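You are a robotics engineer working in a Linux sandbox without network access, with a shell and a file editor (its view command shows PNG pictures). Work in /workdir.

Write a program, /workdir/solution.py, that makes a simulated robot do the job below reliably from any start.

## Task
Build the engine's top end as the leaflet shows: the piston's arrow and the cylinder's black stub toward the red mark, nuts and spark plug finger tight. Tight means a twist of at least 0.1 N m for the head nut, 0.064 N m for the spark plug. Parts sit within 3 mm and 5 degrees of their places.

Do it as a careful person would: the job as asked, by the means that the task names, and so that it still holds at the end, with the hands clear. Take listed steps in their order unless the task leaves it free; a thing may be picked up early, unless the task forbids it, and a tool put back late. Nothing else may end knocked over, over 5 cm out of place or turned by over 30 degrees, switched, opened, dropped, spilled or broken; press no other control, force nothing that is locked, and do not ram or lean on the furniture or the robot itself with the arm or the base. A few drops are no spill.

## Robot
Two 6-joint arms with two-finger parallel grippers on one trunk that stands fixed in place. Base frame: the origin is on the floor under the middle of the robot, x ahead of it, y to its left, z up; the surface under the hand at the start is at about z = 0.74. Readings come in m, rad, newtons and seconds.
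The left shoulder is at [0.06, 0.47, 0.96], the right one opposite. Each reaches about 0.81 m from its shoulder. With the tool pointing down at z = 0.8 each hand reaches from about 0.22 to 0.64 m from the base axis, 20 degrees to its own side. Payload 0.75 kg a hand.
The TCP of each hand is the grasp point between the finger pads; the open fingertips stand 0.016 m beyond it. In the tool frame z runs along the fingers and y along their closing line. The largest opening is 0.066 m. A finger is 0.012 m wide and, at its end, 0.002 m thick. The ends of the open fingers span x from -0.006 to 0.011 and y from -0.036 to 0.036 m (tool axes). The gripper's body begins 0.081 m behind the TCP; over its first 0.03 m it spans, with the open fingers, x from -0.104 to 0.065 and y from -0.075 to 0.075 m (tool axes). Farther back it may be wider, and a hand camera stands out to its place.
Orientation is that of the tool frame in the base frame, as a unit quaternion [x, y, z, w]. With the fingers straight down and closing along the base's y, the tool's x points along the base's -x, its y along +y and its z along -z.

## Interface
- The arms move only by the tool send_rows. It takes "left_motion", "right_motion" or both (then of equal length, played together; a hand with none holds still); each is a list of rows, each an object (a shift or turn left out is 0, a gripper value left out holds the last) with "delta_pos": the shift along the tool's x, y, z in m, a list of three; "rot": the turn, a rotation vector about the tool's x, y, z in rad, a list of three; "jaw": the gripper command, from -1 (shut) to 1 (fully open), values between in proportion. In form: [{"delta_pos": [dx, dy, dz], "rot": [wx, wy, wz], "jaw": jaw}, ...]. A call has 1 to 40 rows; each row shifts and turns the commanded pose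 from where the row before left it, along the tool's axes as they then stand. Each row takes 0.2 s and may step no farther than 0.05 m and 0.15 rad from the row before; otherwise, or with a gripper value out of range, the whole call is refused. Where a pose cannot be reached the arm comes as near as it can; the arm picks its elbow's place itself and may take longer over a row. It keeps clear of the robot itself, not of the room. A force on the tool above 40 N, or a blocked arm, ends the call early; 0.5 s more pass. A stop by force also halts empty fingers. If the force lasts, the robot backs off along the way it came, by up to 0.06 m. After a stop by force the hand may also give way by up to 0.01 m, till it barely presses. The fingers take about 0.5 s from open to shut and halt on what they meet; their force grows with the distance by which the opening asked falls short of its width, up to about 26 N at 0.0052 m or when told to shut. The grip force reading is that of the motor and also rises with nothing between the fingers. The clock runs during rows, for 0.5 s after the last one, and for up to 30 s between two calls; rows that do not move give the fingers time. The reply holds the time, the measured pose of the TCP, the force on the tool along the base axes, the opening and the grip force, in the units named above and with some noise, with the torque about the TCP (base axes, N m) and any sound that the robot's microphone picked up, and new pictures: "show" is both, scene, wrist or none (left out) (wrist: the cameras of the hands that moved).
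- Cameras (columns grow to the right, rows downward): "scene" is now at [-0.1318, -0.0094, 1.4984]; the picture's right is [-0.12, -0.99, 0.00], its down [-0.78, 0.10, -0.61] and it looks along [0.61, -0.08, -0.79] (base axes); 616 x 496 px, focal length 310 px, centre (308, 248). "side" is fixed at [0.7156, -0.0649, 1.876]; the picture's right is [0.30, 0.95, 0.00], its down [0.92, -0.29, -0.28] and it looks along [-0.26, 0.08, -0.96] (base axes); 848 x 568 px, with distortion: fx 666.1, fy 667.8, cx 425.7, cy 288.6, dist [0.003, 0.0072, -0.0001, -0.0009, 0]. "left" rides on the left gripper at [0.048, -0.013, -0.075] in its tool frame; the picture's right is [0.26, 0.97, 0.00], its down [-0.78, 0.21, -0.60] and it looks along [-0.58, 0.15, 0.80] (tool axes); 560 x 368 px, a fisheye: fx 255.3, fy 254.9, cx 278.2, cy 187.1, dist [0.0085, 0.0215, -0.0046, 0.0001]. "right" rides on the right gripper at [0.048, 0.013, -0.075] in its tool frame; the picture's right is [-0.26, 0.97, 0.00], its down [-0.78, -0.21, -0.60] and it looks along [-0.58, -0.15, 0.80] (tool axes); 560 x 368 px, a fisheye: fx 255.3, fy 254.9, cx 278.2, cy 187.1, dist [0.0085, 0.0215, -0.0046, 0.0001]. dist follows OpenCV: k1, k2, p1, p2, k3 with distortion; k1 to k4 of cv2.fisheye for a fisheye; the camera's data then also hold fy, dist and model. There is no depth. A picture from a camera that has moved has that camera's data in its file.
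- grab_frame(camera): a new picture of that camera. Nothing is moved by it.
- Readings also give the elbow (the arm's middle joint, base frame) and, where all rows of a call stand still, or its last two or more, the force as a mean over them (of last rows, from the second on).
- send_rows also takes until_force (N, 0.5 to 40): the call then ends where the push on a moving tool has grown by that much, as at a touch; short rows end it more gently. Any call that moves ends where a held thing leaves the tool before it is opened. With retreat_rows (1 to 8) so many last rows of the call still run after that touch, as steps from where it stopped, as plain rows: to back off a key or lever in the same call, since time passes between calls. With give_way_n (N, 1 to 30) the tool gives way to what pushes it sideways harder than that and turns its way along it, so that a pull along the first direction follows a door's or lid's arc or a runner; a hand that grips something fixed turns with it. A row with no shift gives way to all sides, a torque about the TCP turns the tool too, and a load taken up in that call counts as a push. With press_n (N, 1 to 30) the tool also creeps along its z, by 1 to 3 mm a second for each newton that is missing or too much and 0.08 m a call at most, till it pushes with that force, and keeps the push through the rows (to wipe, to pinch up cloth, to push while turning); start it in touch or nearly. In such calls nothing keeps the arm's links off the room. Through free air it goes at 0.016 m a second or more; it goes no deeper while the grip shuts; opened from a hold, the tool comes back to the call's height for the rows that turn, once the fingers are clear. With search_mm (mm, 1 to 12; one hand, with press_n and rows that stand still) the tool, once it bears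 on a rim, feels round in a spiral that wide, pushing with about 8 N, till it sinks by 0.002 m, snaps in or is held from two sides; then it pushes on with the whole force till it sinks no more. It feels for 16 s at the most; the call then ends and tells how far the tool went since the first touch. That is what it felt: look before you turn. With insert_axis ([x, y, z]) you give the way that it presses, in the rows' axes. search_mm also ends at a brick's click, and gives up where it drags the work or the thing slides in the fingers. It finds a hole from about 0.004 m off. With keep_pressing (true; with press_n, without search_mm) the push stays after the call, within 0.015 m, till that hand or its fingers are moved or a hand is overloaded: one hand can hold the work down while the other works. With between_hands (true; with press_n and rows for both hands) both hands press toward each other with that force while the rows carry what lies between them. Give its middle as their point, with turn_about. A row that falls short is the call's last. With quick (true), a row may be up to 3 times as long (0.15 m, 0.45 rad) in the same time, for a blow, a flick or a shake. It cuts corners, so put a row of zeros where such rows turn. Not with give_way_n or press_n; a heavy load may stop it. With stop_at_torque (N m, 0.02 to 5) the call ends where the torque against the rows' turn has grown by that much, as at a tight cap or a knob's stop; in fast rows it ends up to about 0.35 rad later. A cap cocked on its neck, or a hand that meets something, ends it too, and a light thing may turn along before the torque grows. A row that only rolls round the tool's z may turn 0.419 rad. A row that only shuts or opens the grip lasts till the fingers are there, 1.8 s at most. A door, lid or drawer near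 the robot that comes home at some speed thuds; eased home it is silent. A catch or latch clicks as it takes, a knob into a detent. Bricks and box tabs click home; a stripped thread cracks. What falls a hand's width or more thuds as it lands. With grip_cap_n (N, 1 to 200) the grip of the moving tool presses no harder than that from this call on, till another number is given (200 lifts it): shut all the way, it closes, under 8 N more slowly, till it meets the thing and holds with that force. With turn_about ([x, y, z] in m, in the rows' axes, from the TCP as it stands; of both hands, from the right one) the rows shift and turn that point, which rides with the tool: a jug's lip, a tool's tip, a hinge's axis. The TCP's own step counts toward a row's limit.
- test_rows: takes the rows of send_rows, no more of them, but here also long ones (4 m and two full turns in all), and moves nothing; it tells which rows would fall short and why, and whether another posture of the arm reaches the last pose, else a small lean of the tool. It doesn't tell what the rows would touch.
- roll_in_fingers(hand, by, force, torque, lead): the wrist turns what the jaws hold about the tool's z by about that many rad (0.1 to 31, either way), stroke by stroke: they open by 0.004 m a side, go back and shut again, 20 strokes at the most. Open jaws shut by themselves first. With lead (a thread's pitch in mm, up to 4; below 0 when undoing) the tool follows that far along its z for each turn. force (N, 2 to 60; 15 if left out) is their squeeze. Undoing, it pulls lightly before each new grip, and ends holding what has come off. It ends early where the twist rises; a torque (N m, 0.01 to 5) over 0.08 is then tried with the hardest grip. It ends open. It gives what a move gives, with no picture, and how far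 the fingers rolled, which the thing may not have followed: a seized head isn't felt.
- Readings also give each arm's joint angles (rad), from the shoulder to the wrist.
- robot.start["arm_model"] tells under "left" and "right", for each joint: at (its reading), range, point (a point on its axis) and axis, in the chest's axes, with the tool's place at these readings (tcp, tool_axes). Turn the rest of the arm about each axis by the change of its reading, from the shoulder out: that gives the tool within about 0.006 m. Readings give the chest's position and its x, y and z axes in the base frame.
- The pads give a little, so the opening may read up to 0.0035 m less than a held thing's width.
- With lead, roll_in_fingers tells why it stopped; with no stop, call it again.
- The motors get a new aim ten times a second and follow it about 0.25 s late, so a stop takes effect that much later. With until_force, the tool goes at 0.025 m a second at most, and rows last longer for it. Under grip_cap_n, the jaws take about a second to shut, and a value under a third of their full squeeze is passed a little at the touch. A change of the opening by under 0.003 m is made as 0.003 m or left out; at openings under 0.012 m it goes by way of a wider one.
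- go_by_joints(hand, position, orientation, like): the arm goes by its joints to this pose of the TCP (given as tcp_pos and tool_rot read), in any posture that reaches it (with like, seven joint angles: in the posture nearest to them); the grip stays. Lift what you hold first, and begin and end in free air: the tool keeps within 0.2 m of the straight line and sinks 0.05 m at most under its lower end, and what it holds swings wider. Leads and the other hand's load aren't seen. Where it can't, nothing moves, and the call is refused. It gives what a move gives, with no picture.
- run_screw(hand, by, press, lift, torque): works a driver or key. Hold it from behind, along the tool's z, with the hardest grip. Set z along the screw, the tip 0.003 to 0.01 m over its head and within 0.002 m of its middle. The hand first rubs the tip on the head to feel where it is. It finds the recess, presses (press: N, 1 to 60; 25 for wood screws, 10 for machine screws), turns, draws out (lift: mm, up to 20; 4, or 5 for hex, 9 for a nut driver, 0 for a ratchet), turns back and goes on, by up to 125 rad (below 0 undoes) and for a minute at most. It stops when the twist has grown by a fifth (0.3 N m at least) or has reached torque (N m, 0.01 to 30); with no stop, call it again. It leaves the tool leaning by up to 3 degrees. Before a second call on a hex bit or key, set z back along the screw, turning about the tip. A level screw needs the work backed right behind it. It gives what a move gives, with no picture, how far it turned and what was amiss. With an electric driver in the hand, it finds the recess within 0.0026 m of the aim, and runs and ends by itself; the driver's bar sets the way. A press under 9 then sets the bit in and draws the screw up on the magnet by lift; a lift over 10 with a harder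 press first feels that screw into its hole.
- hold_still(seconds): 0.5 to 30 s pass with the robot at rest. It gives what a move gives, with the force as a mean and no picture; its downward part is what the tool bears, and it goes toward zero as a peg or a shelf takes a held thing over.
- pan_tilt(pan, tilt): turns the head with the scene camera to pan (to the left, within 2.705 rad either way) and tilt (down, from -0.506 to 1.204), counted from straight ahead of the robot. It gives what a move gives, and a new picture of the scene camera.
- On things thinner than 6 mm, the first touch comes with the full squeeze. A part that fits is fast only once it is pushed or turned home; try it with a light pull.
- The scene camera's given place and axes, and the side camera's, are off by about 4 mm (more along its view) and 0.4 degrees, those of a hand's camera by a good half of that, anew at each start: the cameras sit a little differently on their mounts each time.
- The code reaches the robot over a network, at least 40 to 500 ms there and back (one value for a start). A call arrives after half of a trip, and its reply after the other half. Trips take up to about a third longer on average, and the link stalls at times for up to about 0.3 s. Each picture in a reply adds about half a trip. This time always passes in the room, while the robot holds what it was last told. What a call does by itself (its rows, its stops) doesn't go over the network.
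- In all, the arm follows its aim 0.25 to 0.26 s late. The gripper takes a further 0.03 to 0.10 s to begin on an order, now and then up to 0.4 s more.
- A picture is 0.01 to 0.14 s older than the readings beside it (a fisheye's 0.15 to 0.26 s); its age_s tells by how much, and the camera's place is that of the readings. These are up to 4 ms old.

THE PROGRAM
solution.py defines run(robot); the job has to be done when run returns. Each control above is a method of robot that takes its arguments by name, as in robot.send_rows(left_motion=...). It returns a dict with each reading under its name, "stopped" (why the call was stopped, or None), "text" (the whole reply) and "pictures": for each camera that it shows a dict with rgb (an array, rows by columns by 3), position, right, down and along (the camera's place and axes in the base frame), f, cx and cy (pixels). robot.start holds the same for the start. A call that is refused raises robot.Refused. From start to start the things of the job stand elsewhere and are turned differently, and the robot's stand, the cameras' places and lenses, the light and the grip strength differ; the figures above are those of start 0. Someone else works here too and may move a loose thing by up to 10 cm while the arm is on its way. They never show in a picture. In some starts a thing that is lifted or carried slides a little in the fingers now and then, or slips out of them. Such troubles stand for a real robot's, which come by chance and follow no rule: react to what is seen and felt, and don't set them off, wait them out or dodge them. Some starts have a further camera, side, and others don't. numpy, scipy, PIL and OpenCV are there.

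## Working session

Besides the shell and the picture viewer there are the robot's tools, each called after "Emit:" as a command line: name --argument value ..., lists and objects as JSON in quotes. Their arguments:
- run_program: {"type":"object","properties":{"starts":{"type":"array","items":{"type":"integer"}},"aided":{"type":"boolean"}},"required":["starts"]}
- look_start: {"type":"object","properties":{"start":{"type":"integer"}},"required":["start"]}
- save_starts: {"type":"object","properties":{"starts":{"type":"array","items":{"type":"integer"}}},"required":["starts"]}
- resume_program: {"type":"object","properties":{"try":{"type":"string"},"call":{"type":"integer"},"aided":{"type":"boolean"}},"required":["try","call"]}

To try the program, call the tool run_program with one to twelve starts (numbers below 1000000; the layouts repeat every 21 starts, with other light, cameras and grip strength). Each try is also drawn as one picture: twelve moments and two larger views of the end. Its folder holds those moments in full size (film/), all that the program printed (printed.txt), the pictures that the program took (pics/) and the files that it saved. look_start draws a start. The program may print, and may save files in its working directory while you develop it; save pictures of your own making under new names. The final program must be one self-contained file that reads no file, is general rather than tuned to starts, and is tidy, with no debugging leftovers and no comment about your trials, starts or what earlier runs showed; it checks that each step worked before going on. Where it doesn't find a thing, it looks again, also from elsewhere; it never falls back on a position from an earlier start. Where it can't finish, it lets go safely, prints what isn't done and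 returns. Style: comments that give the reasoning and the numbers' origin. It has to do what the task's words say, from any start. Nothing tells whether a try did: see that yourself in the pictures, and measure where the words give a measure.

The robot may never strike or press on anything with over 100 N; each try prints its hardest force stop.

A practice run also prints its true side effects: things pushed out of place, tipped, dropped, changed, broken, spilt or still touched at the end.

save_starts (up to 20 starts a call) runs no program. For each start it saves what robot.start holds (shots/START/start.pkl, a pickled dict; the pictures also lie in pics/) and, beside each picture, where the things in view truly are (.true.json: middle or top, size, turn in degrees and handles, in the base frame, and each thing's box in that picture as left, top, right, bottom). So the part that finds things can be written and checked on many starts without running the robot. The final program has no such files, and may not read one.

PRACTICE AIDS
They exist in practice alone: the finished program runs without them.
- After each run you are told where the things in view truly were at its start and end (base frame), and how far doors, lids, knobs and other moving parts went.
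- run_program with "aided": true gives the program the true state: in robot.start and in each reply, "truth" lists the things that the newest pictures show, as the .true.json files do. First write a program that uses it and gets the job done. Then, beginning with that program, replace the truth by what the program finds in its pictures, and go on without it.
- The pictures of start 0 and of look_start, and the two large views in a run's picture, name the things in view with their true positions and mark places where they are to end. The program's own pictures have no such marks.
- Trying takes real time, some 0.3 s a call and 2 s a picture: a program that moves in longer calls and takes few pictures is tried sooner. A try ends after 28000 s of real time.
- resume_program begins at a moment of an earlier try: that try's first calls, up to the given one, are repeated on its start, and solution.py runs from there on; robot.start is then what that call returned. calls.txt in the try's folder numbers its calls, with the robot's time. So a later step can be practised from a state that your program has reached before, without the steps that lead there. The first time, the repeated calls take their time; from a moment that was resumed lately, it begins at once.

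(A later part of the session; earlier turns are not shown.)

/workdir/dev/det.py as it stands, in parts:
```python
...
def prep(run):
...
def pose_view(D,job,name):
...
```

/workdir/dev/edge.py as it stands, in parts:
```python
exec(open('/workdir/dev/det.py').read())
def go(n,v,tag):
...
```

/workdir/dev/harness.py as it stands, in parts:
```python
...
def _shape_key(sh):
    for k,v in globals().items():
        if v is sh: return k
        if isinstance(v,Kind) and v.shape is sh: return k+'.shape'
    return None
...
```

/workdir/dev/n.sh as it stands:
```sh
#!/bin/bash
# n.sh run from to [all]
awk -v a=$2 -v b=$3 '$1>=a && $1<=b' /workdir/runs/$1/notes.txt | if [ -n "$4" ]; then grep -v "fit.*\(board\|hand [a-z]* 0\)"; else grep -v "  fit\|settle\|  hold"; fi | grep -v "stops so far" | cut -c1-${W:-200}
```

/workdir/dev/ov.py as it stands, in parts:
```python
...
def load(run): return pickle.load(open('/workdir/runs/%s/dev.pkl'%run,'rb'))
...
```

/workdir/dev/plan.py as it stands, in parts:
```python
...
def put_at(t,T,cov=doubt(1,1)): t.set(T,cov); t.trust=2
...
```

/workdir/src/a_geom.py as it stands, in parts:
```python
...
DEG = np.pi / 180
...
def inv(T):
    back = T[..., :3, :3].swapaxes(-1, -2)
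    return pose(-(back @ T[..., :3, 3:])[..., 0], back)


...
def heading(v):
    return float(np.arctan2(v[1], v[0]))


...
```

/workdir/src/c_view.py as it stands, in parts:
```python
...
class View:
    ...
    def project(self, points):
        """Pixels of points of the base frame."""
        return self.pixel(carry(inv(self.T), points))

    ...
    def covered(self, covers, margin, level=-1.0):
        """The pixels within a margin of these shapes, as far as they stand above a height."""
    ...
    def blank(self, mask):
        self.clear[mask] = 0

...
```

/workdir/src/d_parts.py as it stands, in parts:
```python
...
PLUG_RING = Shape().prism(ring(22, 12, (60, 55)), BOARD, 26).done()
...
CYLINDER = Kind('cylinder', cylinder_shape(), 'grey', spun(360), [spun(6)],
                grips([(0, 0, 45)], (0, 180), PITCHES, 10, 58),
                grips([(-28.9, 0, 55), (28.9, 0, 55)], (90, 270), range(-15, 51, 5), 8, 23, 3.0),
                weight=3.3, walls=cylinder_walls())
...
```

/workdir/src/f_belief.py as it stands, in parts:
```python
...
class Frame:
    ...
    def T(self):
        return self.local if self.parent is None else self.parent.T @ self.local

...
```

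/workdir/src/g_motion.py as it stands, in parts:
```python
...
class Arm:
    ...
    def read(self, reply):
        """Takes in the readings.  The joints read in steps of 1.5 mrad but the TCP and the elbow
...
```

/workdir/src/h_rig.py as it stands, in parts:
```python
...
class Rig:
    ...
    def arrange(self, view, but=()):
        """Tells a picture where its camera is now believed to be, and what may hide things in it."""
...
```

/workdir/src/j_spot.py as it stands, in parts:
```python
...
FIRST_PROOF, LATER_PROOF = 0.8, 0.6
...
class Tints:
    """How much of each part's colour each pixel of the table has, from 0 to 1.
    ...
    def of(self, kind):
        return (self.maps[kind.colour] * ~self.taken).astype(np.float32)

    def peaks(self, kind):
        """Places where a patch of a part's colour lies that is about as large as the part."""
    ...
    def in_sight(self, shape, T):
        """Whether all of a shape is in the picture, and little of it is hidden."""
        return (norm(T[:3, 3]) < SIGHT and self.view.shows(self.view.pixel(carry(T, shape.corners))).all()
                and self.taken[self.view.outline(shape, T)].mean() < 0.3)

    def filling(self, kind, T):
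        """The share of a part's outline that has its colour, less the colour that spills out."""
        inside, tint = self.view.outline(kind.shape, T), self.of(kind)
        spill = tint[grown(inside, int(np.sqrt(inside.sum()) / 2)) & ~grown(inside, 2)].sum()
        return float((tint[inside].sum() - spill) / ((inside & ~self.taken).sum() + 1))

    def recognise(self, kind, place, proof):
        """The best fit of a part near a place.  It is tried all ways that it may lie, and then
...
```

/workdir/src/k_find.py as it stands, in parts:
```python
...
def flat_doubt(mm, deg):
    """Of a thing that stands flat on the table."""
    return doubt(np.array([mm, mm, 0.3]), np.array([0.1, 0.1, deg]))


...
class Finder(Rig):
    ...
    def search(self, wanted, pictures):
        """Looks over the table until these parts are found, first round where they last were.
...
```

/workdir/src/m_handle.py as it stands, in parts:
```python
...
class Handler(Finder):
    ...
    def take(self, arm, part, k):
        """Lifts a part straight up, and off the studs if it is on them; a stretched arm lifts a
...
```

View /workdir/runs/025_start65/film.png

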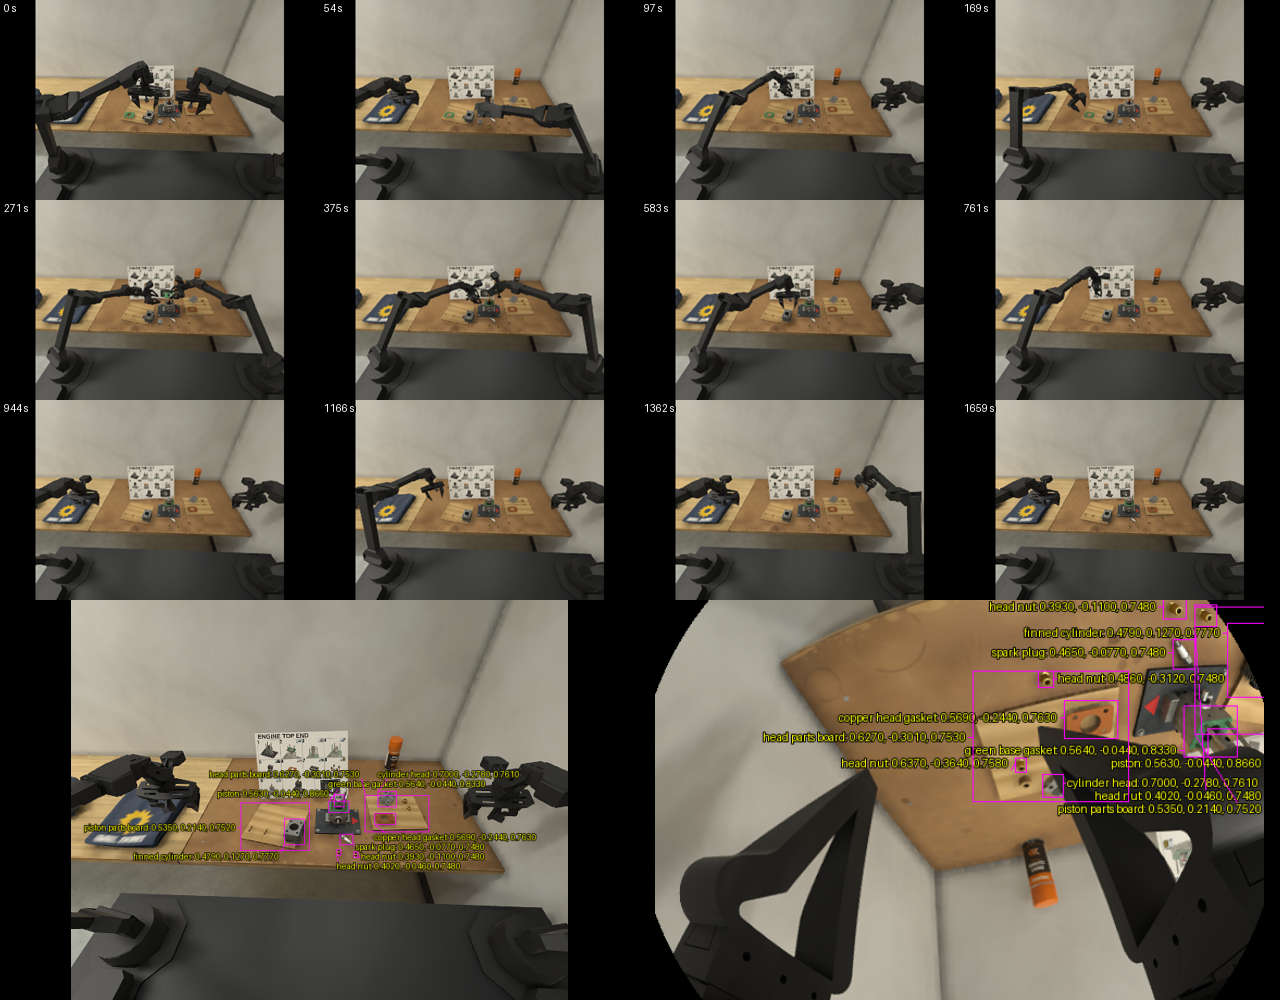

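```bash
cd /workdir; cat dev/ov.py | head -40; ls runs/025_start65/pics | sed -n 1,5p; W=180 dev/n.sh 025_start65 119 206 | head -50
```

```text
"""usage: ov.py run_start pic[:what] ... [-s scale] [-r radius_px] [-n]  overlay of the fits on the pictures"""
import sys,pickle,glob
exec(''.join(open(f).read() for f in sorted(glob.glob('/workdir/src/[a-y]_*.py'))))
np.set_printoptions(linewidth=200,suppress=True,precision=3)
def load(run): return pickle.load(open('/workdir/runs/%s/dev.pkl'%run,'rb'))
def view_of(D,name):
    p=dict(D['pics'][name]); p['rgb']=cv2.imdecode(p['rgb'],1); return View(p)
ONLY=False
def overlay(D,name,what=None,scale=2,rad=None,plain=False,gain=1.0):
    v=view_of(D,name); fits=[f for f in D['fits'] if f['pic']==name]
    im=cv2.resize(np.clip(255*(v.rgb/255.)**(1/gain),0,255).astype(np.uint8),None,fx=scale,fy=scale,interpolation=cv2.INTER_CUBIC)
    mid=None
    for f in fits:
        sh=eval(f['shape']); v.covers=[(eval(k),T) for k,T in f['covers'] if k]
        i,uv,n=v.edges(sh,f['T'],2.5)
        if what and what in f['what']: mid=v.pixel(carry(f['T'],sh.middle if f['what']!='engine' else np.array([0,0,.13])))
        if plain or (ONLY and what not in f['what']): continue
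        for p in (uv+0.5)*scale-0.5: cv2.circle(im,(int(round(p[0])),int(round(p[1]))),0 if scale<3 else 1,(0,255,0) if f['good'] else (255,0,0),-1)
    if rad and mid is not None:
        c=(np.clip(mid,rad,[v.width-rad,v.height-rad])*scale).astype(int); r=int(rad*scale); im=im[max(c[1]-r,0):c[1]+r,max(c[0]-r,0):c[0]+r].copy()
    cv2.putText(im,name,(4,14),0,0.5,(255,255,0),1); return im
def montage(ims,path='/workdir/view/a.png',width=1700):
    h=max(i.shape[0] for i in ims); w=max(i.shape[1] for i in ims); n=max(1,min(len(ims),width//w))
    out=np.zeros((h*((len(ims)+n-1)//n),w*n,3),np.uint8)
    for k,i in enumerate(ims): out[k//n*h:k//n*h+i.shape[0],k%n*w:k%n*w+i.shape[1]]=i
    cv2.imwrite(path,out[...,::-1])
if __name__=='__main__':
    import argparse
    ap=argparse.ArgumentParser(); ap.add_argument('items',nargs='+'); ap.add_argument('-s',type=float,default=1.4); ap.add_argument('-r',type=int); ap.add_argument('-n',action='store_true'); ap.add_argument('-g',type=float,default=1.0); ap.add_argument('-w'); ap.add_argument('-o',action='store_true')
    a=ap.parse_args(); ims=[]; ONLY=a.o
    for it in a.items:
        if '_start' in it: D=load(it); continue
        name,_,what=it.partition(':')
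        for nm in ([name] if '_' in name else [k for k in D['pics'] if k.startswith('%03d_'%int(name))]):
            ims.append(overlay(D,nm,what or a.w,a.s,a.r,a.n,a.g))
    montage(ims)
000_left.json
000_left.png
000_right.json
000_right.png
000_scene.json
 119  313 placed [0.2 -0.5 0.3 -0.1 0.1 -0.5] TRUE [ 1. -2. 93.] yaw -90.0/90 tilt 0/0 est-true [2.8 0.9 0.3]
 119  313 SNAP s2
 119  313 ===== the piston
 122  322   spotted 122_left plug 0.47 TRUE [  33. -102.    8.] yaw -44.0/-36 tilt 90/92 est-true [0.5 8.7 5.2]
 122  322   inspect 122_left piston 0.59 True [0.783 0.784]
 124  330   inspect 124_left piston 0.66 True [1.235 1.007]
 124  330 plan piston direct 2.105 1.669 [0.0, 0.1] -> 2.105 right False TRUE [ -69. -138.   17.] yaw -112.0/-112 tilt 0/0 est-true [2.8 0.7 0.4]
 135  355 grip piston right at[-1.  1. 27.] az130 p45 width 0.0343 off [-0.0 -0.5 -0.8 0.1 0.3 -0.0] [-0.7 0.4 -0.1 -0.1 0.2 -0.1] TRUE [ -69. -137.   17.] yaw -112.0/-112 tilt 0/0
 138  360 bring piston 1.419
 141  369 facing check [1.0, 0.0]
 147  393 align [0.3 -0.0 -0.5 -0.3 -0.0 -0.1] TRUE [  1.  -3. 154.] yaw -90.0/-90 tilt 1/0 est-true [3.1 1.  0.6]
 148  396 enter piston (0, 0) short 6.557 [-0.8 1.5 -1.4 0.2 0.3 -0.1] TRUE [  1.  -1. 149.] yaw -90.0/-90 tilt 1/0 est-true [2.5 2.  0.7]
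 151  403 align [1.0 -0.7 -0.2 -1.7 -0.8 0.1] TRUE [  2.  -3. 155.] yaw -90.0/-90 tilt 2/2 est-true [ 3.   1.5 -0.1]
 156  422 align [0.0 -0.7 -2.3 -0.4 0.1 0.2] TRUE [  1.  -3. 153.] yaw -90.0/-90 tilt 1/0 est-true [ 2.5  1.2 -0.1]
 161  441 align [-0.0 -0.0 -0.6 -0.2 0.0 0.2] TRUE [  1.  -3. 154.] yaw -90.0/-90 tilt 0/0 est-true [3.1 1.2 0.6]
 162  444 enter piston (0, 0) short 6.493 [-0.8 1.6 -1.5 0.4 0.3 -0.0] TRUE [  1.  -1. 149.] yaw -91.0/-90 tilt 1/1 est-true [2.6 1.9 0.7]
 168  463 align [0.0 -0.9 -0.7 -1.5 -0.8 -0.1] TRUE [  1.  -2. 154.] yaw -91.0/-90 tilt 2/2 est-true [2.6 1.4 0.5]
 170  470 align [0.5 -0.6 0.2 -0.2 0.2 0.4] TRUE [  2.  -2. 155.] yaw -90.0/-90 tilt 0/0 est-true [2.5 1.6 0.4]
 175  488 align [-0.2 1.2 -1.2 -0.1 0.1 -0.0] TRUE [  1.  -1. 154.] yaw -91.0/-90 tilt 0/0 est-true [3.2 1.2 0.1]
 177  495 align [0.6 0.2 -0.3 -0.3 -0.3 -0.0] TRUE [  2.  -2. 155.] yaw -90.0/-90 tilt 0/0 est-true [ 3.4  1.6 -0.1]
 178  498 enter piston (0, 0.9) short 6.469 [-0.3 2.2 -1.5 0.2 0.3 -0.2] TRUE [  1.  -1. 149.] yaw -91.0/-90 tilt 2/0 est-true [3.3 1.3 0.7]
 181  505 align [1.0 -1.4 -1.4 -1.7 -1.0 0.2] TRUE [  2.  -5. 154.] yaw -90.0/-90 tilt 2/2 est-true [ 3.4  1.3 -0.2]
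 184  516 align [-0.3 0.6 -1.2 0.6 0.7 0.3] TRUE [  1.  -3. 154.] yaw -90.0/-90 tilt 0/1 est-true [ 2.7  1.1 -0. ]
 188  530 align [0.5 -0.0 0.1 -0.2 0.1 0.0] TRUE [  2.  -4. 155.] yaw -91.0/-90 tilt 1/0 est-true [3.3 1.5 0.3]
 190  535 enter piston (0, -0.9) short 2.75 [0.1 0.1 -5.2 0.7 0.7 -0.1] TRUE [  1.  -3. 146.] yaw -91.0/-90 tilt 1/1 est-true [ 3.1  0.7 -0. ]
 191  538 advance F 0 0 0 [-0.6 -0.2 -0.6 -0.3 0.3 0.0]
 192  539 sunk [0.0 -0.3 4.1 -1.2 -1.1 -0.3] TRUE [  1.  -3. 131.] yaw -91.0/-90 tilt 2/2 est-true [ 3.4  1.3 -0.2]
 196  547 facing check [1.0, 0.0]
 196  547 placed [-0.7 0.0 -0.4 -0.2 -0.3 0.5] TRUE [ -0.  -3. 126.] yaw -90.0/-90 tilt 0/0 est-true [3.3 0.6 0.2]
 196  547 SNAP s3
 196  547 ===== the wrist pin
 200  558   inspect 200_right pin 0.43 False False
 202  562   inspect 202_right pin 0.32 False False
 204  568   inspect 204_right pin 0.36 False False
```

```bash
cd /workdir; cat > dev/sheet.py <<'E'
"""sheet.py RUN name... [-w what -r radius -s scale]: crops round the true place of a thing, from the stored pictures"""
import sys,pickle,cv2,numpy as np,argparse
sys.path.insert(0,'/workdir')
ap=argparse.ArgumentParser(); ap.add_argument('run'); ap.add_argument('names',nargs='+'); ap.add_argument('-p',type=float,nargs=3); ap.add_argument('-r',type=int,default=60); ap.add_argument('-s',type=float,default=2.5); ap.add_argument('-c',type=int,default=4); ap.add_argument('-g',type=float,default=1)
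a=ap.parse_args()
import glob
exec(''.join(open(f).read() for f in sorted(glob.glob('/workdir/src/[a-c]_*.py'))))
d=pickle.load(open('/workdir/runs/%s/dev.pkl'%a.run,'rb'))
cams={f['pic']:f['cam'] for f in d['fits']}
tiles=[]
for n in a.names:
    for name in [k for k in d['pics'] if k.startswith('%03d'%int(n.split('_')[0])+'_') and k.endswith(n.split('_')[1] if '_' in n else '')]:
        p=dict(d['pics'][name]); p['rgb']=cv2.imdecode(p['rgb'],1); v=View(p); v.T=cams[name]
        im=p['rgb']
        if a.p:
            u,w=np.rint(v.project(np.array(a.p))).astype(int); im=cv2.copyMakeBorder(im,400,400,400,400,0)[w+400-a.r:w+400+a.r,u+400-a.r:u+400+a.r]
        im=cv2.resize(np.clip(im*a.g,0,255).astype(np.uint8),None,fx=a.s,fy=a.s,interpolation=cv2.INTER_CUBIC)
        cv2.putText(im,name,(3,14),0,0.5,(255,255,0),1); tiles.append(im)
while len(tiles)%min(a.c,len(tiles)): tiles.append(tiles[0]*0)
c=min(a.c,len(tiles)); cv2.imwrite('/workdir/view/a.png',np.vstack([np.hstack(tiles[i:i+c]) for i in range(0,len(tiles),c)])[...,::-1])
E
python dev/sheet.py 025_start65 30 200 202 204 341 343 345 347 -p 0.472 0.166 0.766 -r 60 -s 2.5
```

```text
(no output)
```

View /workdir/view/a.png

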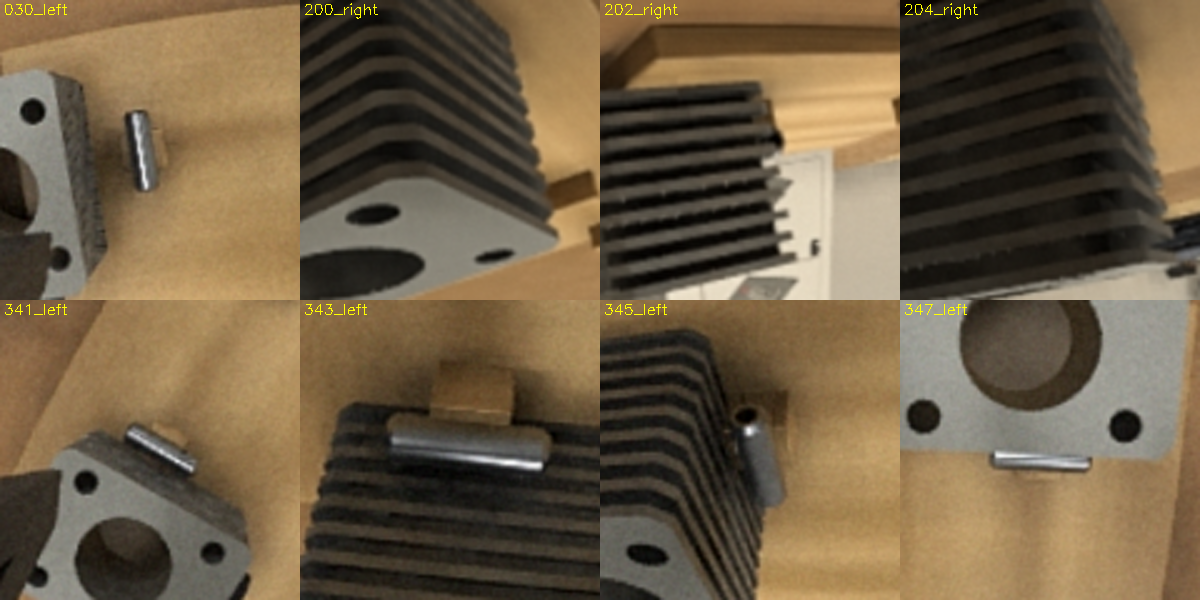

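```bash
cd /workdir; grep -n "cylinder" runs/025_start65/notes.txt | cut -c1-170 | head -30; echo; grep "spotted" runs/025_start65/notes.txt | cut -c1-150| head -24
```

```text
347: 209  584   spotted 209_left cylinder 0.80 TRUE [-171.  -88.   37.] yaw -11.0/-11 tilt 0/2 est-true [-1.8  2.8 -0. ]
422: 247  673   spotted 247_left cylinder 0.84 TRUE [-171.  -88.   37.] yaw -11.0/-11 tilt 0/0 est-true [-3.2  1.8  1.1]
494: 279  752   fit 279_left cylinder 0.77 n214 s0.8  [0.3 0.2 0.2 -0.0 -0.1 -0.0]
523: 291  783   fit 291_left cylinder 0.75 n214 s0.9  [0.3 -0.1 0.1 -0.1 -0.2 -0.1]
559: 307  822   fit 307_left cylinder 0.83 n204 s0.6  [-0.2 -0.1 -0.1 0.0 0.1 0.0]
596: 327  870   spotted 327_left cylinder 0.86 TRUE [-171.  -87.   37.] yaw -11.0/-11 tilt 0/0 est-true [-3.   1.8  1.2]
649: 347  923   fit 347_left cylinder 0.85 n261 s2.4  [0.9 0.5 0.3 -0.1 -0.0 -0.1]
670: 355  939   fit 355_left cylinder 0.84 n204 s1.5  [-0.7 -0.2 -0.1 0.0 0.0 0.1]
732: 389 1023   spotted 389_left cylinder 0.84 TRUE [-171.  -87.   37.] yaw -11.0/-11 tilt 0/0 est-true [-3.5  1.9  1.5]
815: 425 1112   fit 425_left cylinder 0.83 n228 s1.4  [0.4 -0.5 -0.1 -0.3 -0.1 -0.2]
828: 431 1126   fit 431_left cylinder 0.79 n213 s0.8  [0.3 0.0 -0.0 -0.1 -0.1 0.0]
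894: 464 1206   fit 464_right cylinder 0.76 n197 s2.5  [0.9 0.1 -1.1 -0.0 -0.1 0.0]
905: 469 1220   spotted 469_left cylinder 0.84 TRUE [-171.  -87.   37.] yaw -11.0/-11 tilt 0/0 est-true [-3.1  1.9  1.4]
949: 485 1260   fit 485_left cylinder 0.83 n312 s2.5  [0.1 0.6 -1.0 -0.6 -0.2 0.0]
974: 497 1293   fit 497_left cylinder 0.77 n211 s1.8  [0.2 -0.4 0.3 0.1 -0.1 0.0]
1045: 531 1375   spotted 531_left cylinder 0.85 TRUE [-171.  -87.   37.] yaw -11.0/-11 tilt 0/0 est-true [-3.2  1.9  1.4]
1128: 567 1462   fit 567_left cylinder 0.78 n216 s1.2  [0.2 -0.5 0.1 -0.3 -0.1 0.0]
1149: 577 1484   fit 577_left cylinder 0.80 n213 s0.9  [0.3 -0.2 0.1 -0.1 -0.2 -0.1]
1221: 611 1566   spotted 611_left cylinder 0.84 TRUE [-171.  -87.   37.] yaw -11.0/-11 tilt 0/0 est-true [-3.2  2.   1.3]
1303: 647 1652   fit 647_left cylinder 0.78 n212 s1.2  [0.3 -0.3 0.3 -0.2 -0.1 0.0]

  23   62   spotted 023_right head gasket 0.74 TRUE [201.   2.  23.] yaw -87.0/93 tilt 0/1 est-true [3.  1.3 0.3]
  23   62   spotted 023_right piston 0.65 TRUE [ -68. -138.   17.] yaw -112.0/-111 tilt 0/1 est-true [ 2.9  3.  -0.9]
  23   62   spotted 023_right nut 0.75 TRUE [269. -81.   8.] yaw 67.0/42 tilt 0/11 est-true [2.8 2.9 9.2]
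  23   62   spotted 023_right nut 0.63 TRUE [   3. -164.    8.] yaw 133.0/-6 tilt 0/14 est-true [ 4.4 -3.1 11.7]
  23   62   spotted 023_right nut 0.68 TRUE [  66. -173.    8.] yaw 85.0/52 tilt 0/168 est-true [ 6.3 -3.3 10.3]
  27   76   spotted 027_right head 0.69 TRUE [236. 133.  20.] yaw 141.0/141 tilt 0/1 est-true [3.4 1.9 2. ]
  27   76   spotted 027_right nut 0.55 TRUE [322.  69.  18.] yaw 143.0/49 tilt 0/11 est-true [6.5 2.5 0.3]
  30   86   spotted 030_left base gasket 0.82 TRUE [-321.  -75.   23.] yaw -102.0/79 tilt 0/1 est-true [1.5 3.4 0.7]
  30   86   spotted 030_left pin 0.66 TRUE [-203.  -96.   26.] yaw -102.0/167 tilt 90/0 est-true [ 1.6  2.1 -6.3]
  54  147   spotted 054_left plug 0.53 TRUE [  34. -102.    8.] yaw -44.0/-40 tilt 90/91 est-true [4.  9.9 8.2]
 122  322   spotted 122_left plug 0.47 TRUE [  33. -102.    8.] yaw -44.0/-36 tilt 90/92 est-true [0.5 8.7 5.2]
 209  584   spotted 209_left cylinder 0.80 TRUE [-171.  -88.   37.] yaw -11.0/-11 tilt 0/2 est-true [-1.8  2.8 -0. ]
 247  673   spotted 247_left cylinder 0.84 TRUE [-171.  -88.   37.] yaw -11.0/-11 tilt 0/0 est-true [-3.2  1.8  1.1]
 247  673   spotted 247_left head gasket 0.74 TRUE [200.   2.  22.] yaw -87.0/94 tilt 0/1 est-true [ 7.1 -4.  -3.4]
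 247  673   spotted 247_left plug 0.66 TRUE [  33. -102.    8.] yaw -44.0/-27 tilt 90/98 est-true [0.3 3.8 8.7]
 250  682   spotted 250_right head 0.68 TRUE [234. 133.  20.] yaw 141.0/141 tilt 0/1 est-true [ 5.9  0.8 -0.7]
 250  682   spotted 250_right nut 0.50 TRUE [320.  70.  17.] yaw 143.0/47 tilt 0/170 est-true [ 2.5  1.  -1.2]
 250  682   spotted 250_right nut 0.70 TRUE [  66. -174.    8.] yaw 85.0/49 tilt 0/3 est-true [ 6.7 -7.1 11.3]
 250  682   spotted 250_right nut 0.59 TRUE [   2. -165.    8.] yaw 133.0/42 tilt 0/18 est-true [ 5.3 -7.4 12. ]
 250  682   spotted 250_right nut 0.49 TRUE [268. -81.   7.] yaw 67.0/30 tilt 0/178 est-true [1.1 1.3 7.7]
 252  687   spotted 252_right nut 0.59 TRUE [320.  70.  17.] yaw 143.0/-8 tilt 0/1 est-true [ 4.6  0.4 -0.2]
 327  870   spotted 327_left cylinder 0.86 TRUE [-171.  -87.   37.] yaw -11.0/-11 tilt 0/0 est-true [-3.   1.8  1.2]
 327  870   spotted 327_left head gasket 0.73 TRUE [200.   2.  22.] yaw -87.0/93 tilt 0/1 est-true [ 6.4 -3.9 -2.7]
 327  870   spotted 327_left plug 0.65 TRUE [  33. -102.    8.] yaw -44.0/-28 tilt 90/97 est-true [1.  3.1 6.9]
```

```bash
cd /workdir; cat dev/det.py | head -60; for r in 63 70 80; do echo == $r; grep "spotted\|inspect\|TROUBLE\|=====" runs/025_start$r/notes.txt | grep "cylinder\|piston\|TROUBLE" | cut -c1-130 | head -32; done
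```

```text
exec(open('/workdir/dev/plan.py').read()); exec('def load'+open('/workdir/dev/ov.py').read().split("if __name__")[0].split('def load')[1])
def prep(run):
    D=load(run); n=int(run.split('start')[1]); job=bare(n%21)
    f=[f for f in D['fits'] if f['what']=='engine' and f['good'] and f['pic']<'024'][-1]; E=f['cam']@f['T']
    put_at(job.engine,pose((*E[:2,3],TABLE),rz(heading(E[:3,0]))),flat_doubt(1,0.3)); job.bounds=np.array([(0.25,-0.63),(0.78,0.5)])
    truth={}
    for f in D['fits']:
        if f['pic']<'055':
            for t in f['truth'] or []: truth[(t['name'],)+tuple(np.round(t['centre'],2))]=t
    return D,job,list(truth.values())
def pose_view(D,job,name):
    f=[f for f in D['fits'] if f['pic']==name][-1]; v=view_of(D,name); v.name=name
    for a in job.arms: a.error[:]=0; a.q=job.home(a); a._pose=None; job.belief.forget(a,np.diag(np.r_[SLOP,SAG*0+1e-6,SLOP]**2))
    if 'scene' in name: v.camera=Frame(job.belief,f['cam'],doubt(3,0.4))
    else:
        a=getattr(job,name.split('_')[1]); h=[g for g in D['fits'] if g['pic']==name and g['what']=='hand '+a.side]
        if h: a.camera.set(inv(h[0]['T']),doubt(0.2,0.1),a); a.opening=float(h[0]['shape'][11:-1])*MM
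        a.q=joints_for(a.side,f['cam']@inv(a.camera.local)); a._pose=None; v.camera=a.camera
    job.arrange(v); return v
== 63
  29   92   spotted 029_right cylinder 0.69 TRUE [-317.   95.   32.] yaw -53.0/127 tilt 7/7 est-true [ 5.3  8.6 -1.1]
  29   92   spotted 029_right piston 0.58 TRUE [-130.  153.   17.] yaw 2.0/4 tilt 0/2 est-true [ 8.7  1.5 -0.2]
  96  257 ===== the piston
  99  269   inspect 099_left piston 0.50 False False
 101  274   inspect 101_left piston 0.57 True [1.727 2.99 ]
 103  280   inspect 103_left piston 0.55 False False
 105  284   inspect 105_left piston 0.53 False False
 107  290   spotted 107_left piston 0.54 TRUE [-129.  153.   17.] yaw 2.0/3 tilt 0/1 est-true [7.  2.6 0.5]
 109  295   inspect 109_left piston 0.53 False False
 111  300   inspect 111_left piston 0.59 True [1.221 0.667]
 113  306   inspect 113_left piston 0.53 False False
 115  310   inspect 115_left piston 0.56 False False
 117  317   spotted 117_left piston 0.56 TRUE [-129.  153.   17.] yaw 2.0/2 tilt 0/1 est-true [7.2 2.4 0.3]
 119  322   inspect 119_left piston 0.48 False False
 121  328   inspect 121_left piston 0.58 True [1.028 1.117]
 123  333   inspect 123_left piston 0.50 False False
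 125  337   inspect 125_left piston 0.49 False False
 127  343   spotted 127_left piston 0.57 TRUE [-130.  152.   17.] yaw 2.0/3 tilt 0/1 est-true [7.5 2.9 1.1]
 129  348   inspect 129_left piston 0.52 False False
 131  353   inspect 131_left piston 0.59 True [1.473 0.551]
 133  359   inspect 133_left piston 0.51 False False
 135  363   inspect 135_left piston 0.54 False False
 135  363 TROUBLE the piston isn't to be found
 137  370   spotted 137_left piston 0.57 TRUE [-130.  152.   17.] yaw 2.0/4 tilt 0/0 est-true [7.7 2.5 0.8]
 139  376   inspect 139_left piston 0.56 True [1.272 2.205]
 141  381   inspect 141_left piston 0.58 True [1.353 1.097]
 166  440   inspect 166_left piston 0.55 True [2.391 0.665]
 168  447   inspect 168_left piston 0.57 True [1.712 0.812]
 271  724 ===== the cylinder
 274  735   inspect 274_left cylinder 0.71 False False
 276  741   inspect 276_left cylinder 0.69 True [3.527 1.843]
 278  749   inspect 278_left cylinder 0.80 True [1.014 0.837]
== 70
  29   93   spotted 029_right piston 0.77 TRUE [-251.  -32.   27.] yaw -170.0/-170 tilt 0/1 est-true [ 7.1  1.8 -3.8]
  38  117   spotted 038_left cylinder 0.85 TRUE [-346.   84.   37.] yaw -70.0/-70 tilt 0/0 est-true [4.6 4.8 2.1]
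  93  263 ===== the piston
  96  273   inspect 096_left piston 0.64 True [1.675 0.826]
  98  280   inspect 098_left piston 0.64 True [1.667 0.436]
 122  340   inspect 122_left piston 0.62 True [2.013 1.387]
 124  348   inspect 124_left piston 0.60 True [1.409 0.76 ]
 246  706 ===== the cylinder
 250  722   inspect 250_left cylinder 0.84 False False
 252  729   inspect 252_left cylinder 0.80 False False
 254  734   inspect 254_left cylinder 0.86 True [0.959 0.421]
 256  741   inspect 256_left cylinder 0.83 False False
 258  747   spotted 258_left cylinder 0.85 TRUE [-349.   84.   37.] yaw -70.0/-71 tilt 0/1 est-true [4.9 2.3 2. ]
 260  753   inspect 260_left cylinder 0.82 False False
 262  759   inspect 262_left cylinder 0.79 True [1.248 0.19 ]
 264  765   inspect 264_left cylinder 0.87 True [0.653 0.47 ]
 292  834   inspect 292_left cylinder 0.82 False False
 294  840   inspect 294_left cylinder 0.82 True [0.939 0.399]
 296  846   inspect 296_left cylinder 0.81 True [0.609 0.567]
 313  887 TROUBLE the cylinder has slipped out
 317  898   spotted 317_left cylinder 0.94 TRUE [-150. -161.   27.] yaw -90.0/-91 tilt 0/0 est-true [5.2 3.8 1.8]
 319  903   inspect 319_left cylinder 0.84 False False
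 321  909   inspect 321_left cylinder 0.82 True [1.84  0.198]
 323  915   inspect 323_left cylinder 0.81 False False
 325  924   inspect 325_left cylinder 0.83 False False
 327  929   spotted 327_left cylinder 0.92 TRUE [-150. -161.   27.] yaw -90.0/-91 tilt 0/0 est-true [5.  3.6 2.1]
 329  933   inspect 329_left cylinder 0.82 False False
 331  939   inspect 331_left cylinder 0.84 True [2.013 0.206]
 333  945   inspect 333_left cylinder 0.82 False False
 335  954   inspect 335_left cylinder 0.83 False False
 337  959   spotted 337_left cylinder 0.92 TRUE [-150. -161.   27.] yaw -90.0/-91 tilt 0/0 est-true [5.  3.7 2.1]
 339  963   inspect 339_left cylinder 0.84 False False
== 80
  23   64   spotted 023_right piston 0.62 TRUE [  38. -137.   17.] yaw 19.0/18 tilt 0/3 est-true [ 0.9 -1.5 -0.4]
 114  292 ===== the piston
 117  303   inspect 117_right piston 0.67 True [0.555 1.94 ]
 119  311   inspect 119_right piston 0.56 True [0.933 0.376]
 130  335 TROUBLE the piston has slipped out
 134  343   spotted 134_right piston 0.72 TRUE [  39. -134.   17.] yaw 18.0/14 tilt 0/19 est-true [ 3.1  5.7 -6.3]
 136  348   inspect 136_right piston 0.53 True [ 7.04  15.947]
 138  354   inspect 138_right piston 0.59 True [3.391 3.753]
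 161  402   inspect 161_right piston 0.59 True [1.395 0.307]
 163  408   inspect 163_right piston 0.65 True [1.068 1.016]
 239  594 ===== the cylinder
 319  796 TROUBLE the cylinder isn't to be found
 398  989 TROUBLE the cylinder isn't to be found
 478 1186 TROUBLE the cylinder isn't to be found
 557 1379 TROUBLE the cylinder isn't to be found
```

```bash
cd /workdir; cat dev/why.py | cut -c1-260; cat dev/plan.py | cut -c1-220 | head -40; python dev/sheet.py 025_start80 $(python - <<'E'
import pickle
d=pickle.load(open('/workdir/runs/025_start80/dev.pkl','rb'))
print(' '.join([k for k in d['pics'] if 'left' in k and 239<int(k[:3])<320][:12]))
E
) -s 0.75 -c 4
```

```text
# why is there no grip: best min-gap per grip, reachability
exec(open('/workdir/dev/plan.py').read())
def why(job,p,gone=()):
    for g in gone: job.part(g).trust=0
    T=p.T; kind=p.kind
    print(kind.name,'middle',p.middle,'z axis',T[:3,2],'x axis',T[:3,0],'low %.1f'%((carry(T,kind.shape.corners)[:,2].min()-TABLE)/MM))
    for arm in job.arms:
        tool=T@kind.grips; poses=np.concatenate([tool[:,None]@APPROACH,shifted(tool,0.025*Z)[:,None]],1); q=joints_for(arm.side,poses); st=arm.strain(q).max(1); ok=np.flatnonzero(np.isfinite(st))
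        if not len(ok): print('  ',arm.side,'out of reach'); continue
        obs=job.obstacles(arm,[p],other_arm=False)
        def g(o,op): return np.min([clearance(arm.side,q[ok,k],op[ok],o,None,0.008) for k in range(5)],0)
        gall=np.minimum(g(obs+[(kind.walls,T)],kind.openings),clearance(arm.side,q[ok,0],kind.widths[ok],obs,None,0.008))
        for i in np.argsort(-gall+st[ok]*1e-4)[:2]:
            k=ok[i]; parts={'table':g([],kind.openings)[i],'self':g([(kind.walls,T)],kind.openings)[i]}
            for t in job.things:
                if t is not p: parts[_label(t)]=min(parts.get(_label(t),1),g([(t.shape,t.T)],kind.openings)[i],g([(t.shape,t.T)],kind.widths)[i])
            print('  ',arm.side,'n',len(ok),grip_name(kind.grips[k]),'w%.0f'%(kind.widths[k]/MM),'toolz',tool[k,:3,2],'strain %.1f gap %.1f'%(st[k],gall[i]/MM),{a:round(float(b/MM),1) for a,b in parts.items() if b<min(parts['table'],0.005) or a=='table'})
if __name__=='__main__':
  for a in sys.argv[1:]:
    n,k=a.split(':'); job=real(int(n)); print('L',n,end=' ')
    order=[BASE_GASKET,PISTON,PIN,CYLINDER,HEAD_GASKET,HEAD]; K={x.name:x for x in PARTS}[k]
    gone=order[:order.index(K)] if K in order else order
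    ps=[p for p in job.parts if p.kind is K]
    if K is NUT: ps=[p for p in ps if p.T[2,2]<0.8] or ps
    if K is PLUG:
        for p in job.parts: p.trust*=p.kind is not NUT
    for p in ps: why(job,p,gone)
import sys,pickle,glob,time
exec(''.join(open(f).read() for f in sorted(glob.glob('/workdir/src/[a-y]_*.py'))+['/workdir/dev/harness.py']))
import json,os
def truth_of(n):
    truth=[]
    for m in (n%21,n%21+21):
        for f in glob.glob('/workdir/shots/%d/pics/*.true.json'%m): t=json.load(open(f)); truth+=t if isinstance(t,list) else t['things']
    return truth
class Rb: pass
def bare(n):
    r=Rb(); r.start=pickle.load(open('/workdir/shots/%d/start.pkl'%n,'rb')); return Job(r)
def put_at(t,T,cov=doubt(1,1)): t.set(T,cov); t.trust=2
def from_truth(job,truth):
    kinds={NAMES[k.name]:k for k in PARTS}
    for t in truth:
        c=np.array(t['centre']); yaw=t['yaw']*DEG; k=kinds.get(t['name'])
        if 'board' in t['name']: put_at(job.boards['piston' not in t['name']],pose((c[0],c[1],TABLE),rz(yaw)))
        if 'leaflet' in t['name']: put_at(job.leaflet,pose((*c[:2],TABLE),rz(yaw+np.pi/2))@pose((-0.0965,0,0)))
        free=[p for p in job.parts if p.kind is k and not p.trust]
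        if not free or any(x.kind is k and norm(x.middle-c)<0.012 for x in job.loose): continue
        if k is PIN: T=pose(c,rz(yaw+np.pi/2))
        elif t['tilt']>60: T=pose(c,rz(yaw)@ry(np.pi/2))@pose(-k.shape.middle)
        else: T=pose(c,rz(yaw+(k is NUT)*np.pi/6))@pose(-k.shape.middle*[0,0,1])
        put_at(free[0],T)
def homed(job):
    for a in job.arms: a.error[:]=0; a.q=job.home(a); a._pose=None; a.halt()
    return job
def fake(n):
    job=bare(n); E=json.load(open('/workdir/dev/engines.json'))[str(n%21)]
    put_at(job.engine,pose((*E,TABLE),rz(-np.pi/2)))
    job.room.append((WALL,pose((0.5,E[1]-0.595,0)))); job.bounds=np.array([(E[0]-0.203,E[1]-0.575),(0.78,0.5)])
    from_truth(job,truth_of(n))
    return homed(job)
def real(n):
    if not os.path.exists('/workdir/dev/lay%d.pkl'%n): return fake(n)
    job=bare(n); L=pickle.load(open('/workdir/dev/lay%d.pkl'%n,'rb'))
    for t,T in zip(job.fixtures,L['fix']): put_at(t,T)
    for p,(T,_) in zip(job.parts,L['parts']):
        if p.kind is NUT and T[2,2]>0.95: T=pose(T[:3,3],rz(heading(T[:3,0])))
        put_at(p,T)
```

View /workdir/view/a.png

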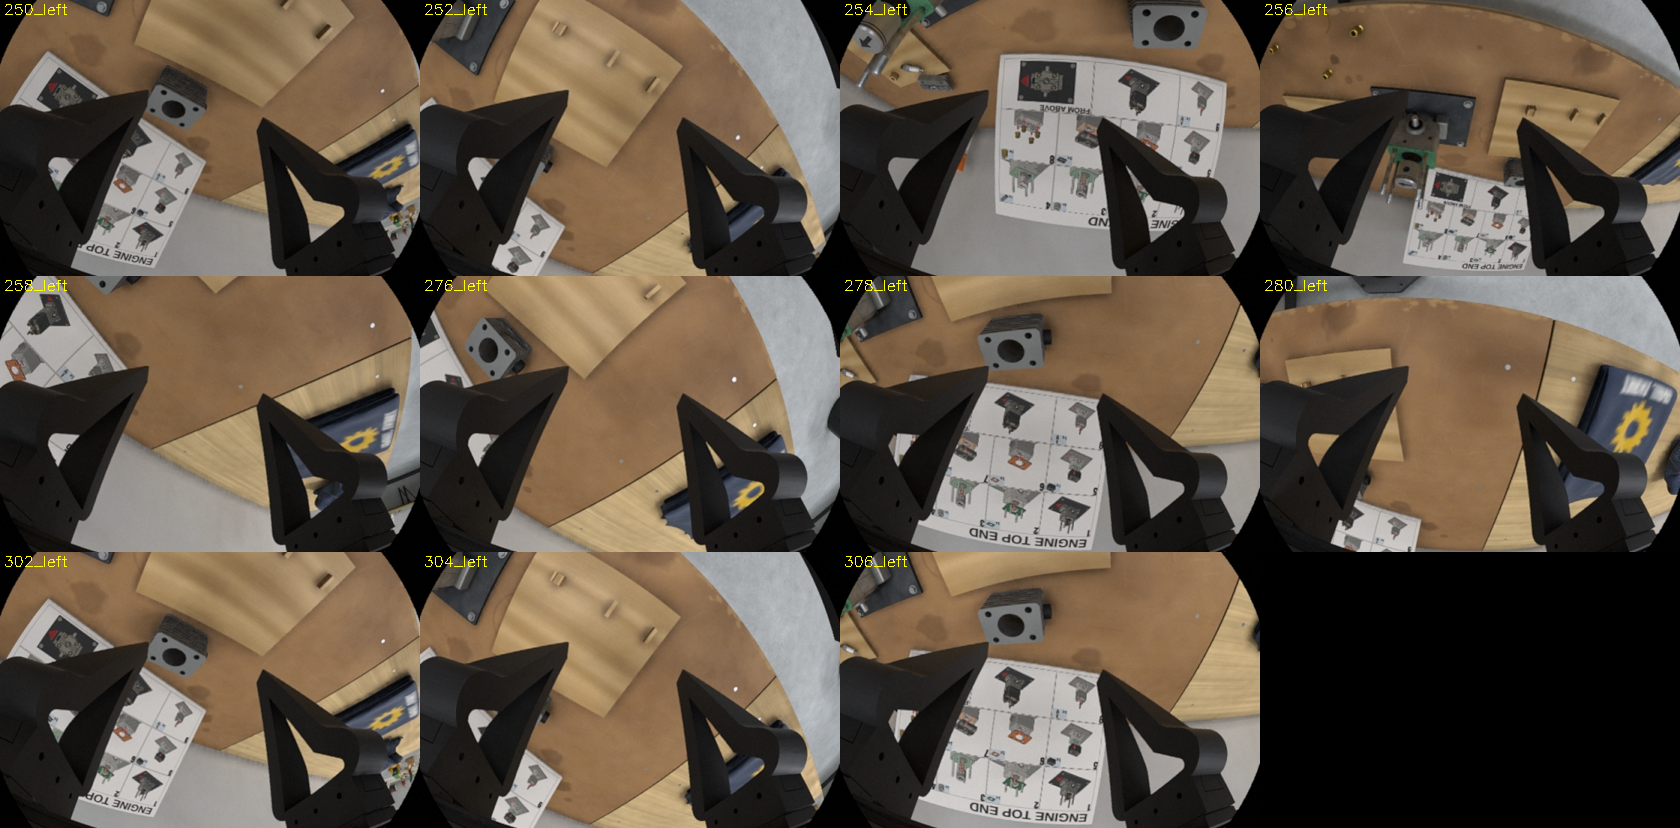

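```bash
cd /workdir; grep "fixture" runs/025_start80/notes.txt runs/025_start65/notes.txt | cut -c1-160; cat > dev/replay.py <<'E'
"""Rebuilds, for a stored picture, the belief from the fits made so far (fixtures) and gives Tints."""
exec(open('/workdir/dev/det.py').read())
import re
def fixtures_from_notes(job,run):
    L=[l for l in open('/workdir/runs/%s/notes.txt'%run) if ' fixture ' in l]
    out=[]
    for l in L:
        m=re.search(r'\[([^\]]*)\] (\S+) (\S+)',l); out.append((int(l.split()[3]),np.array(m.group(1).split(),float),float(m.group(2)),m.group(3)))
    return out
def setup(run):
    D,job,truth=prep(run)
    for what,things in (('leaflet',[job.leaflet]),('board',job.boards)):
        for t in things:
            key=_shape_key(t.shape); F=[f for f in D['fits'] if f['shape']==key and f['good'] and f['pic']<'060']
            if F: T=F[-1]['cam']@F[-1]['T']; put_at(t,T,flat_doubt(1,0.3))
    return D,job,truth
def tints_of(D,job,name,known=()):
    v=pose_view(D,job,name); arm=v.camera.parent
    v.blank(v.covered([(arm.shape,inv(arm.camera.local))],2)); job.arrange(v,job.loose+job.boards)
    t=Tints(v,job.bounds,job.engine.T)
    if job.boards[1].trust: t.take(PLUG_RING,inv(v.T)@job.boards[1].T)
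    return v,t
E
cat > /tmp/t.py <<'E'
exec(open('/workdir/dev/replay.py').read())
ims=[]
for run,names in (('025_start80',['250_left','276_left','278_left']),('025_start65',['030_left','122_left','124_left'])):
    D,job,truth=setup(run); print(run,job.leaflet.trust,job.leaflet.T[:3,3],heading(job.leaflet.T[:3,0])/DEG)
    for n in names:
        v,t=tints_of(D,job,n); pk=t.peaks(CYLINDER); print(n,pk)
        for p in pk[:2]:
            f=t.recognise(CYLINDER,p,FIRST_PROOF); print('   ',p,'%.2f'%f.score,f.count and (t.filling(CYLINDER,f.T),t.in_sight(CYLINDER.shape,f.T)))
        im=v.rgb.copy(); im[t.taken]=im[t.taken]*0.5+np.array([0,0,100]); im[...,1]=np.maximum(im[...,1],t.of(CYLINDER)*200); ims.append(im)
cv2.imwrite('/workdir/view/a.png',np.vstack([np.hstack(ims[:3]),np.hstack(ims[3:])])[...,::-1])
E
OMP_NUM_THREADS=1 python /tmp/t.py
```

```text
runs/025_start80/notes.txt:   3    4 fixture 60 0.7032 152 [ 0.566 -0.051  0.74 ] -90.51 2
runs/025_start80/notes.txt:   3    4 fixture 2080 0.7726 121 [0.79  0.145 0.74 ] -15.19 2
runs/025_start80/notes.txt:   3    4 fixture 60 0.7889 73 [0.536 0.203 0.74 ] -85.7 2
runs/025_start80/notes.txt:   3    4 fixture 60 0.765 68 [ 0.627 -0.295  0.74 ] -91.83 2
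runs/025_start65/notes.txt:   3    5 fixture 60 0.7761 161 [ 0.561 -0.05   0.74 ] -90.56 2
runs/025_start65/notes.txt:   3    5 fixture 2080 0.7389 127 [0.713 0.103 0.74 ] 4.976 2
runs/025_start65/notes.txt:   3    5 fixture 60 0.7253 78 [0.53  0.202 0.74 ] -101.8 2
runs/025_start65/notes.txt:   3    5 fixture 60 0.8466 73 [ 0.623 -0.306  0.74 ] -86.61 2
025_start80 2 [0.79  0.145 0.74 ] -15.192933278288816
250_left [[0.697 0.204 0.772]]
    [0.697 0.204 0.772] 0.80 (0.9652933138399591, np.False_)
276_left [[0.697 0.195 0.772]]
    [0.697 0.195 0.772] 0.81 (0.9598271315863804, np.False_)
278_left [[ 0.697  0.198  0.772]
 [ 0.724 -0.252  0.772]]
    [0.697 0.198 0.772] 0.80 (0.9533288827575993, np.False_)
    [ 0.724 -0.252  0.772] 0.55 (0.15393597962426359, False)
025_start65 2 [0.713 0.103 0.74 ] 4.976635443444535
030_left [[ 0.343  0.018  0.772]
 [ 0.451  0.108  0.772]
 [ 0.406 -0.129  0.772]]
    [0.343 0.018 0.772] 0.32 (0.6627877011163599, np.False_)
    [0.451 0.108 0.772] 0.86 (0.6282628162538952, np.False_)
122_left [[ 0.499  0.108  0.772]
 [ 0.322  0.045  0.772]
 [ 0.352 -0.408  0.772]]
    [0.499 0.108 0.772] 0.24 (-0.26855992238411813, np.False_)
    [0.322 0.045 0.772] 0.49 (0.7779900701291558, np.False_)
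124_left [[0.553 0.144 0.772]
 [0.328 0.075 0.772]]
    [0.553 0.144 0.772] 0.51 (0.5695622987899644, np.False_)
    [0.328 0.075 0.772] 0.34 (0.7666676229329037, np.False_)
```

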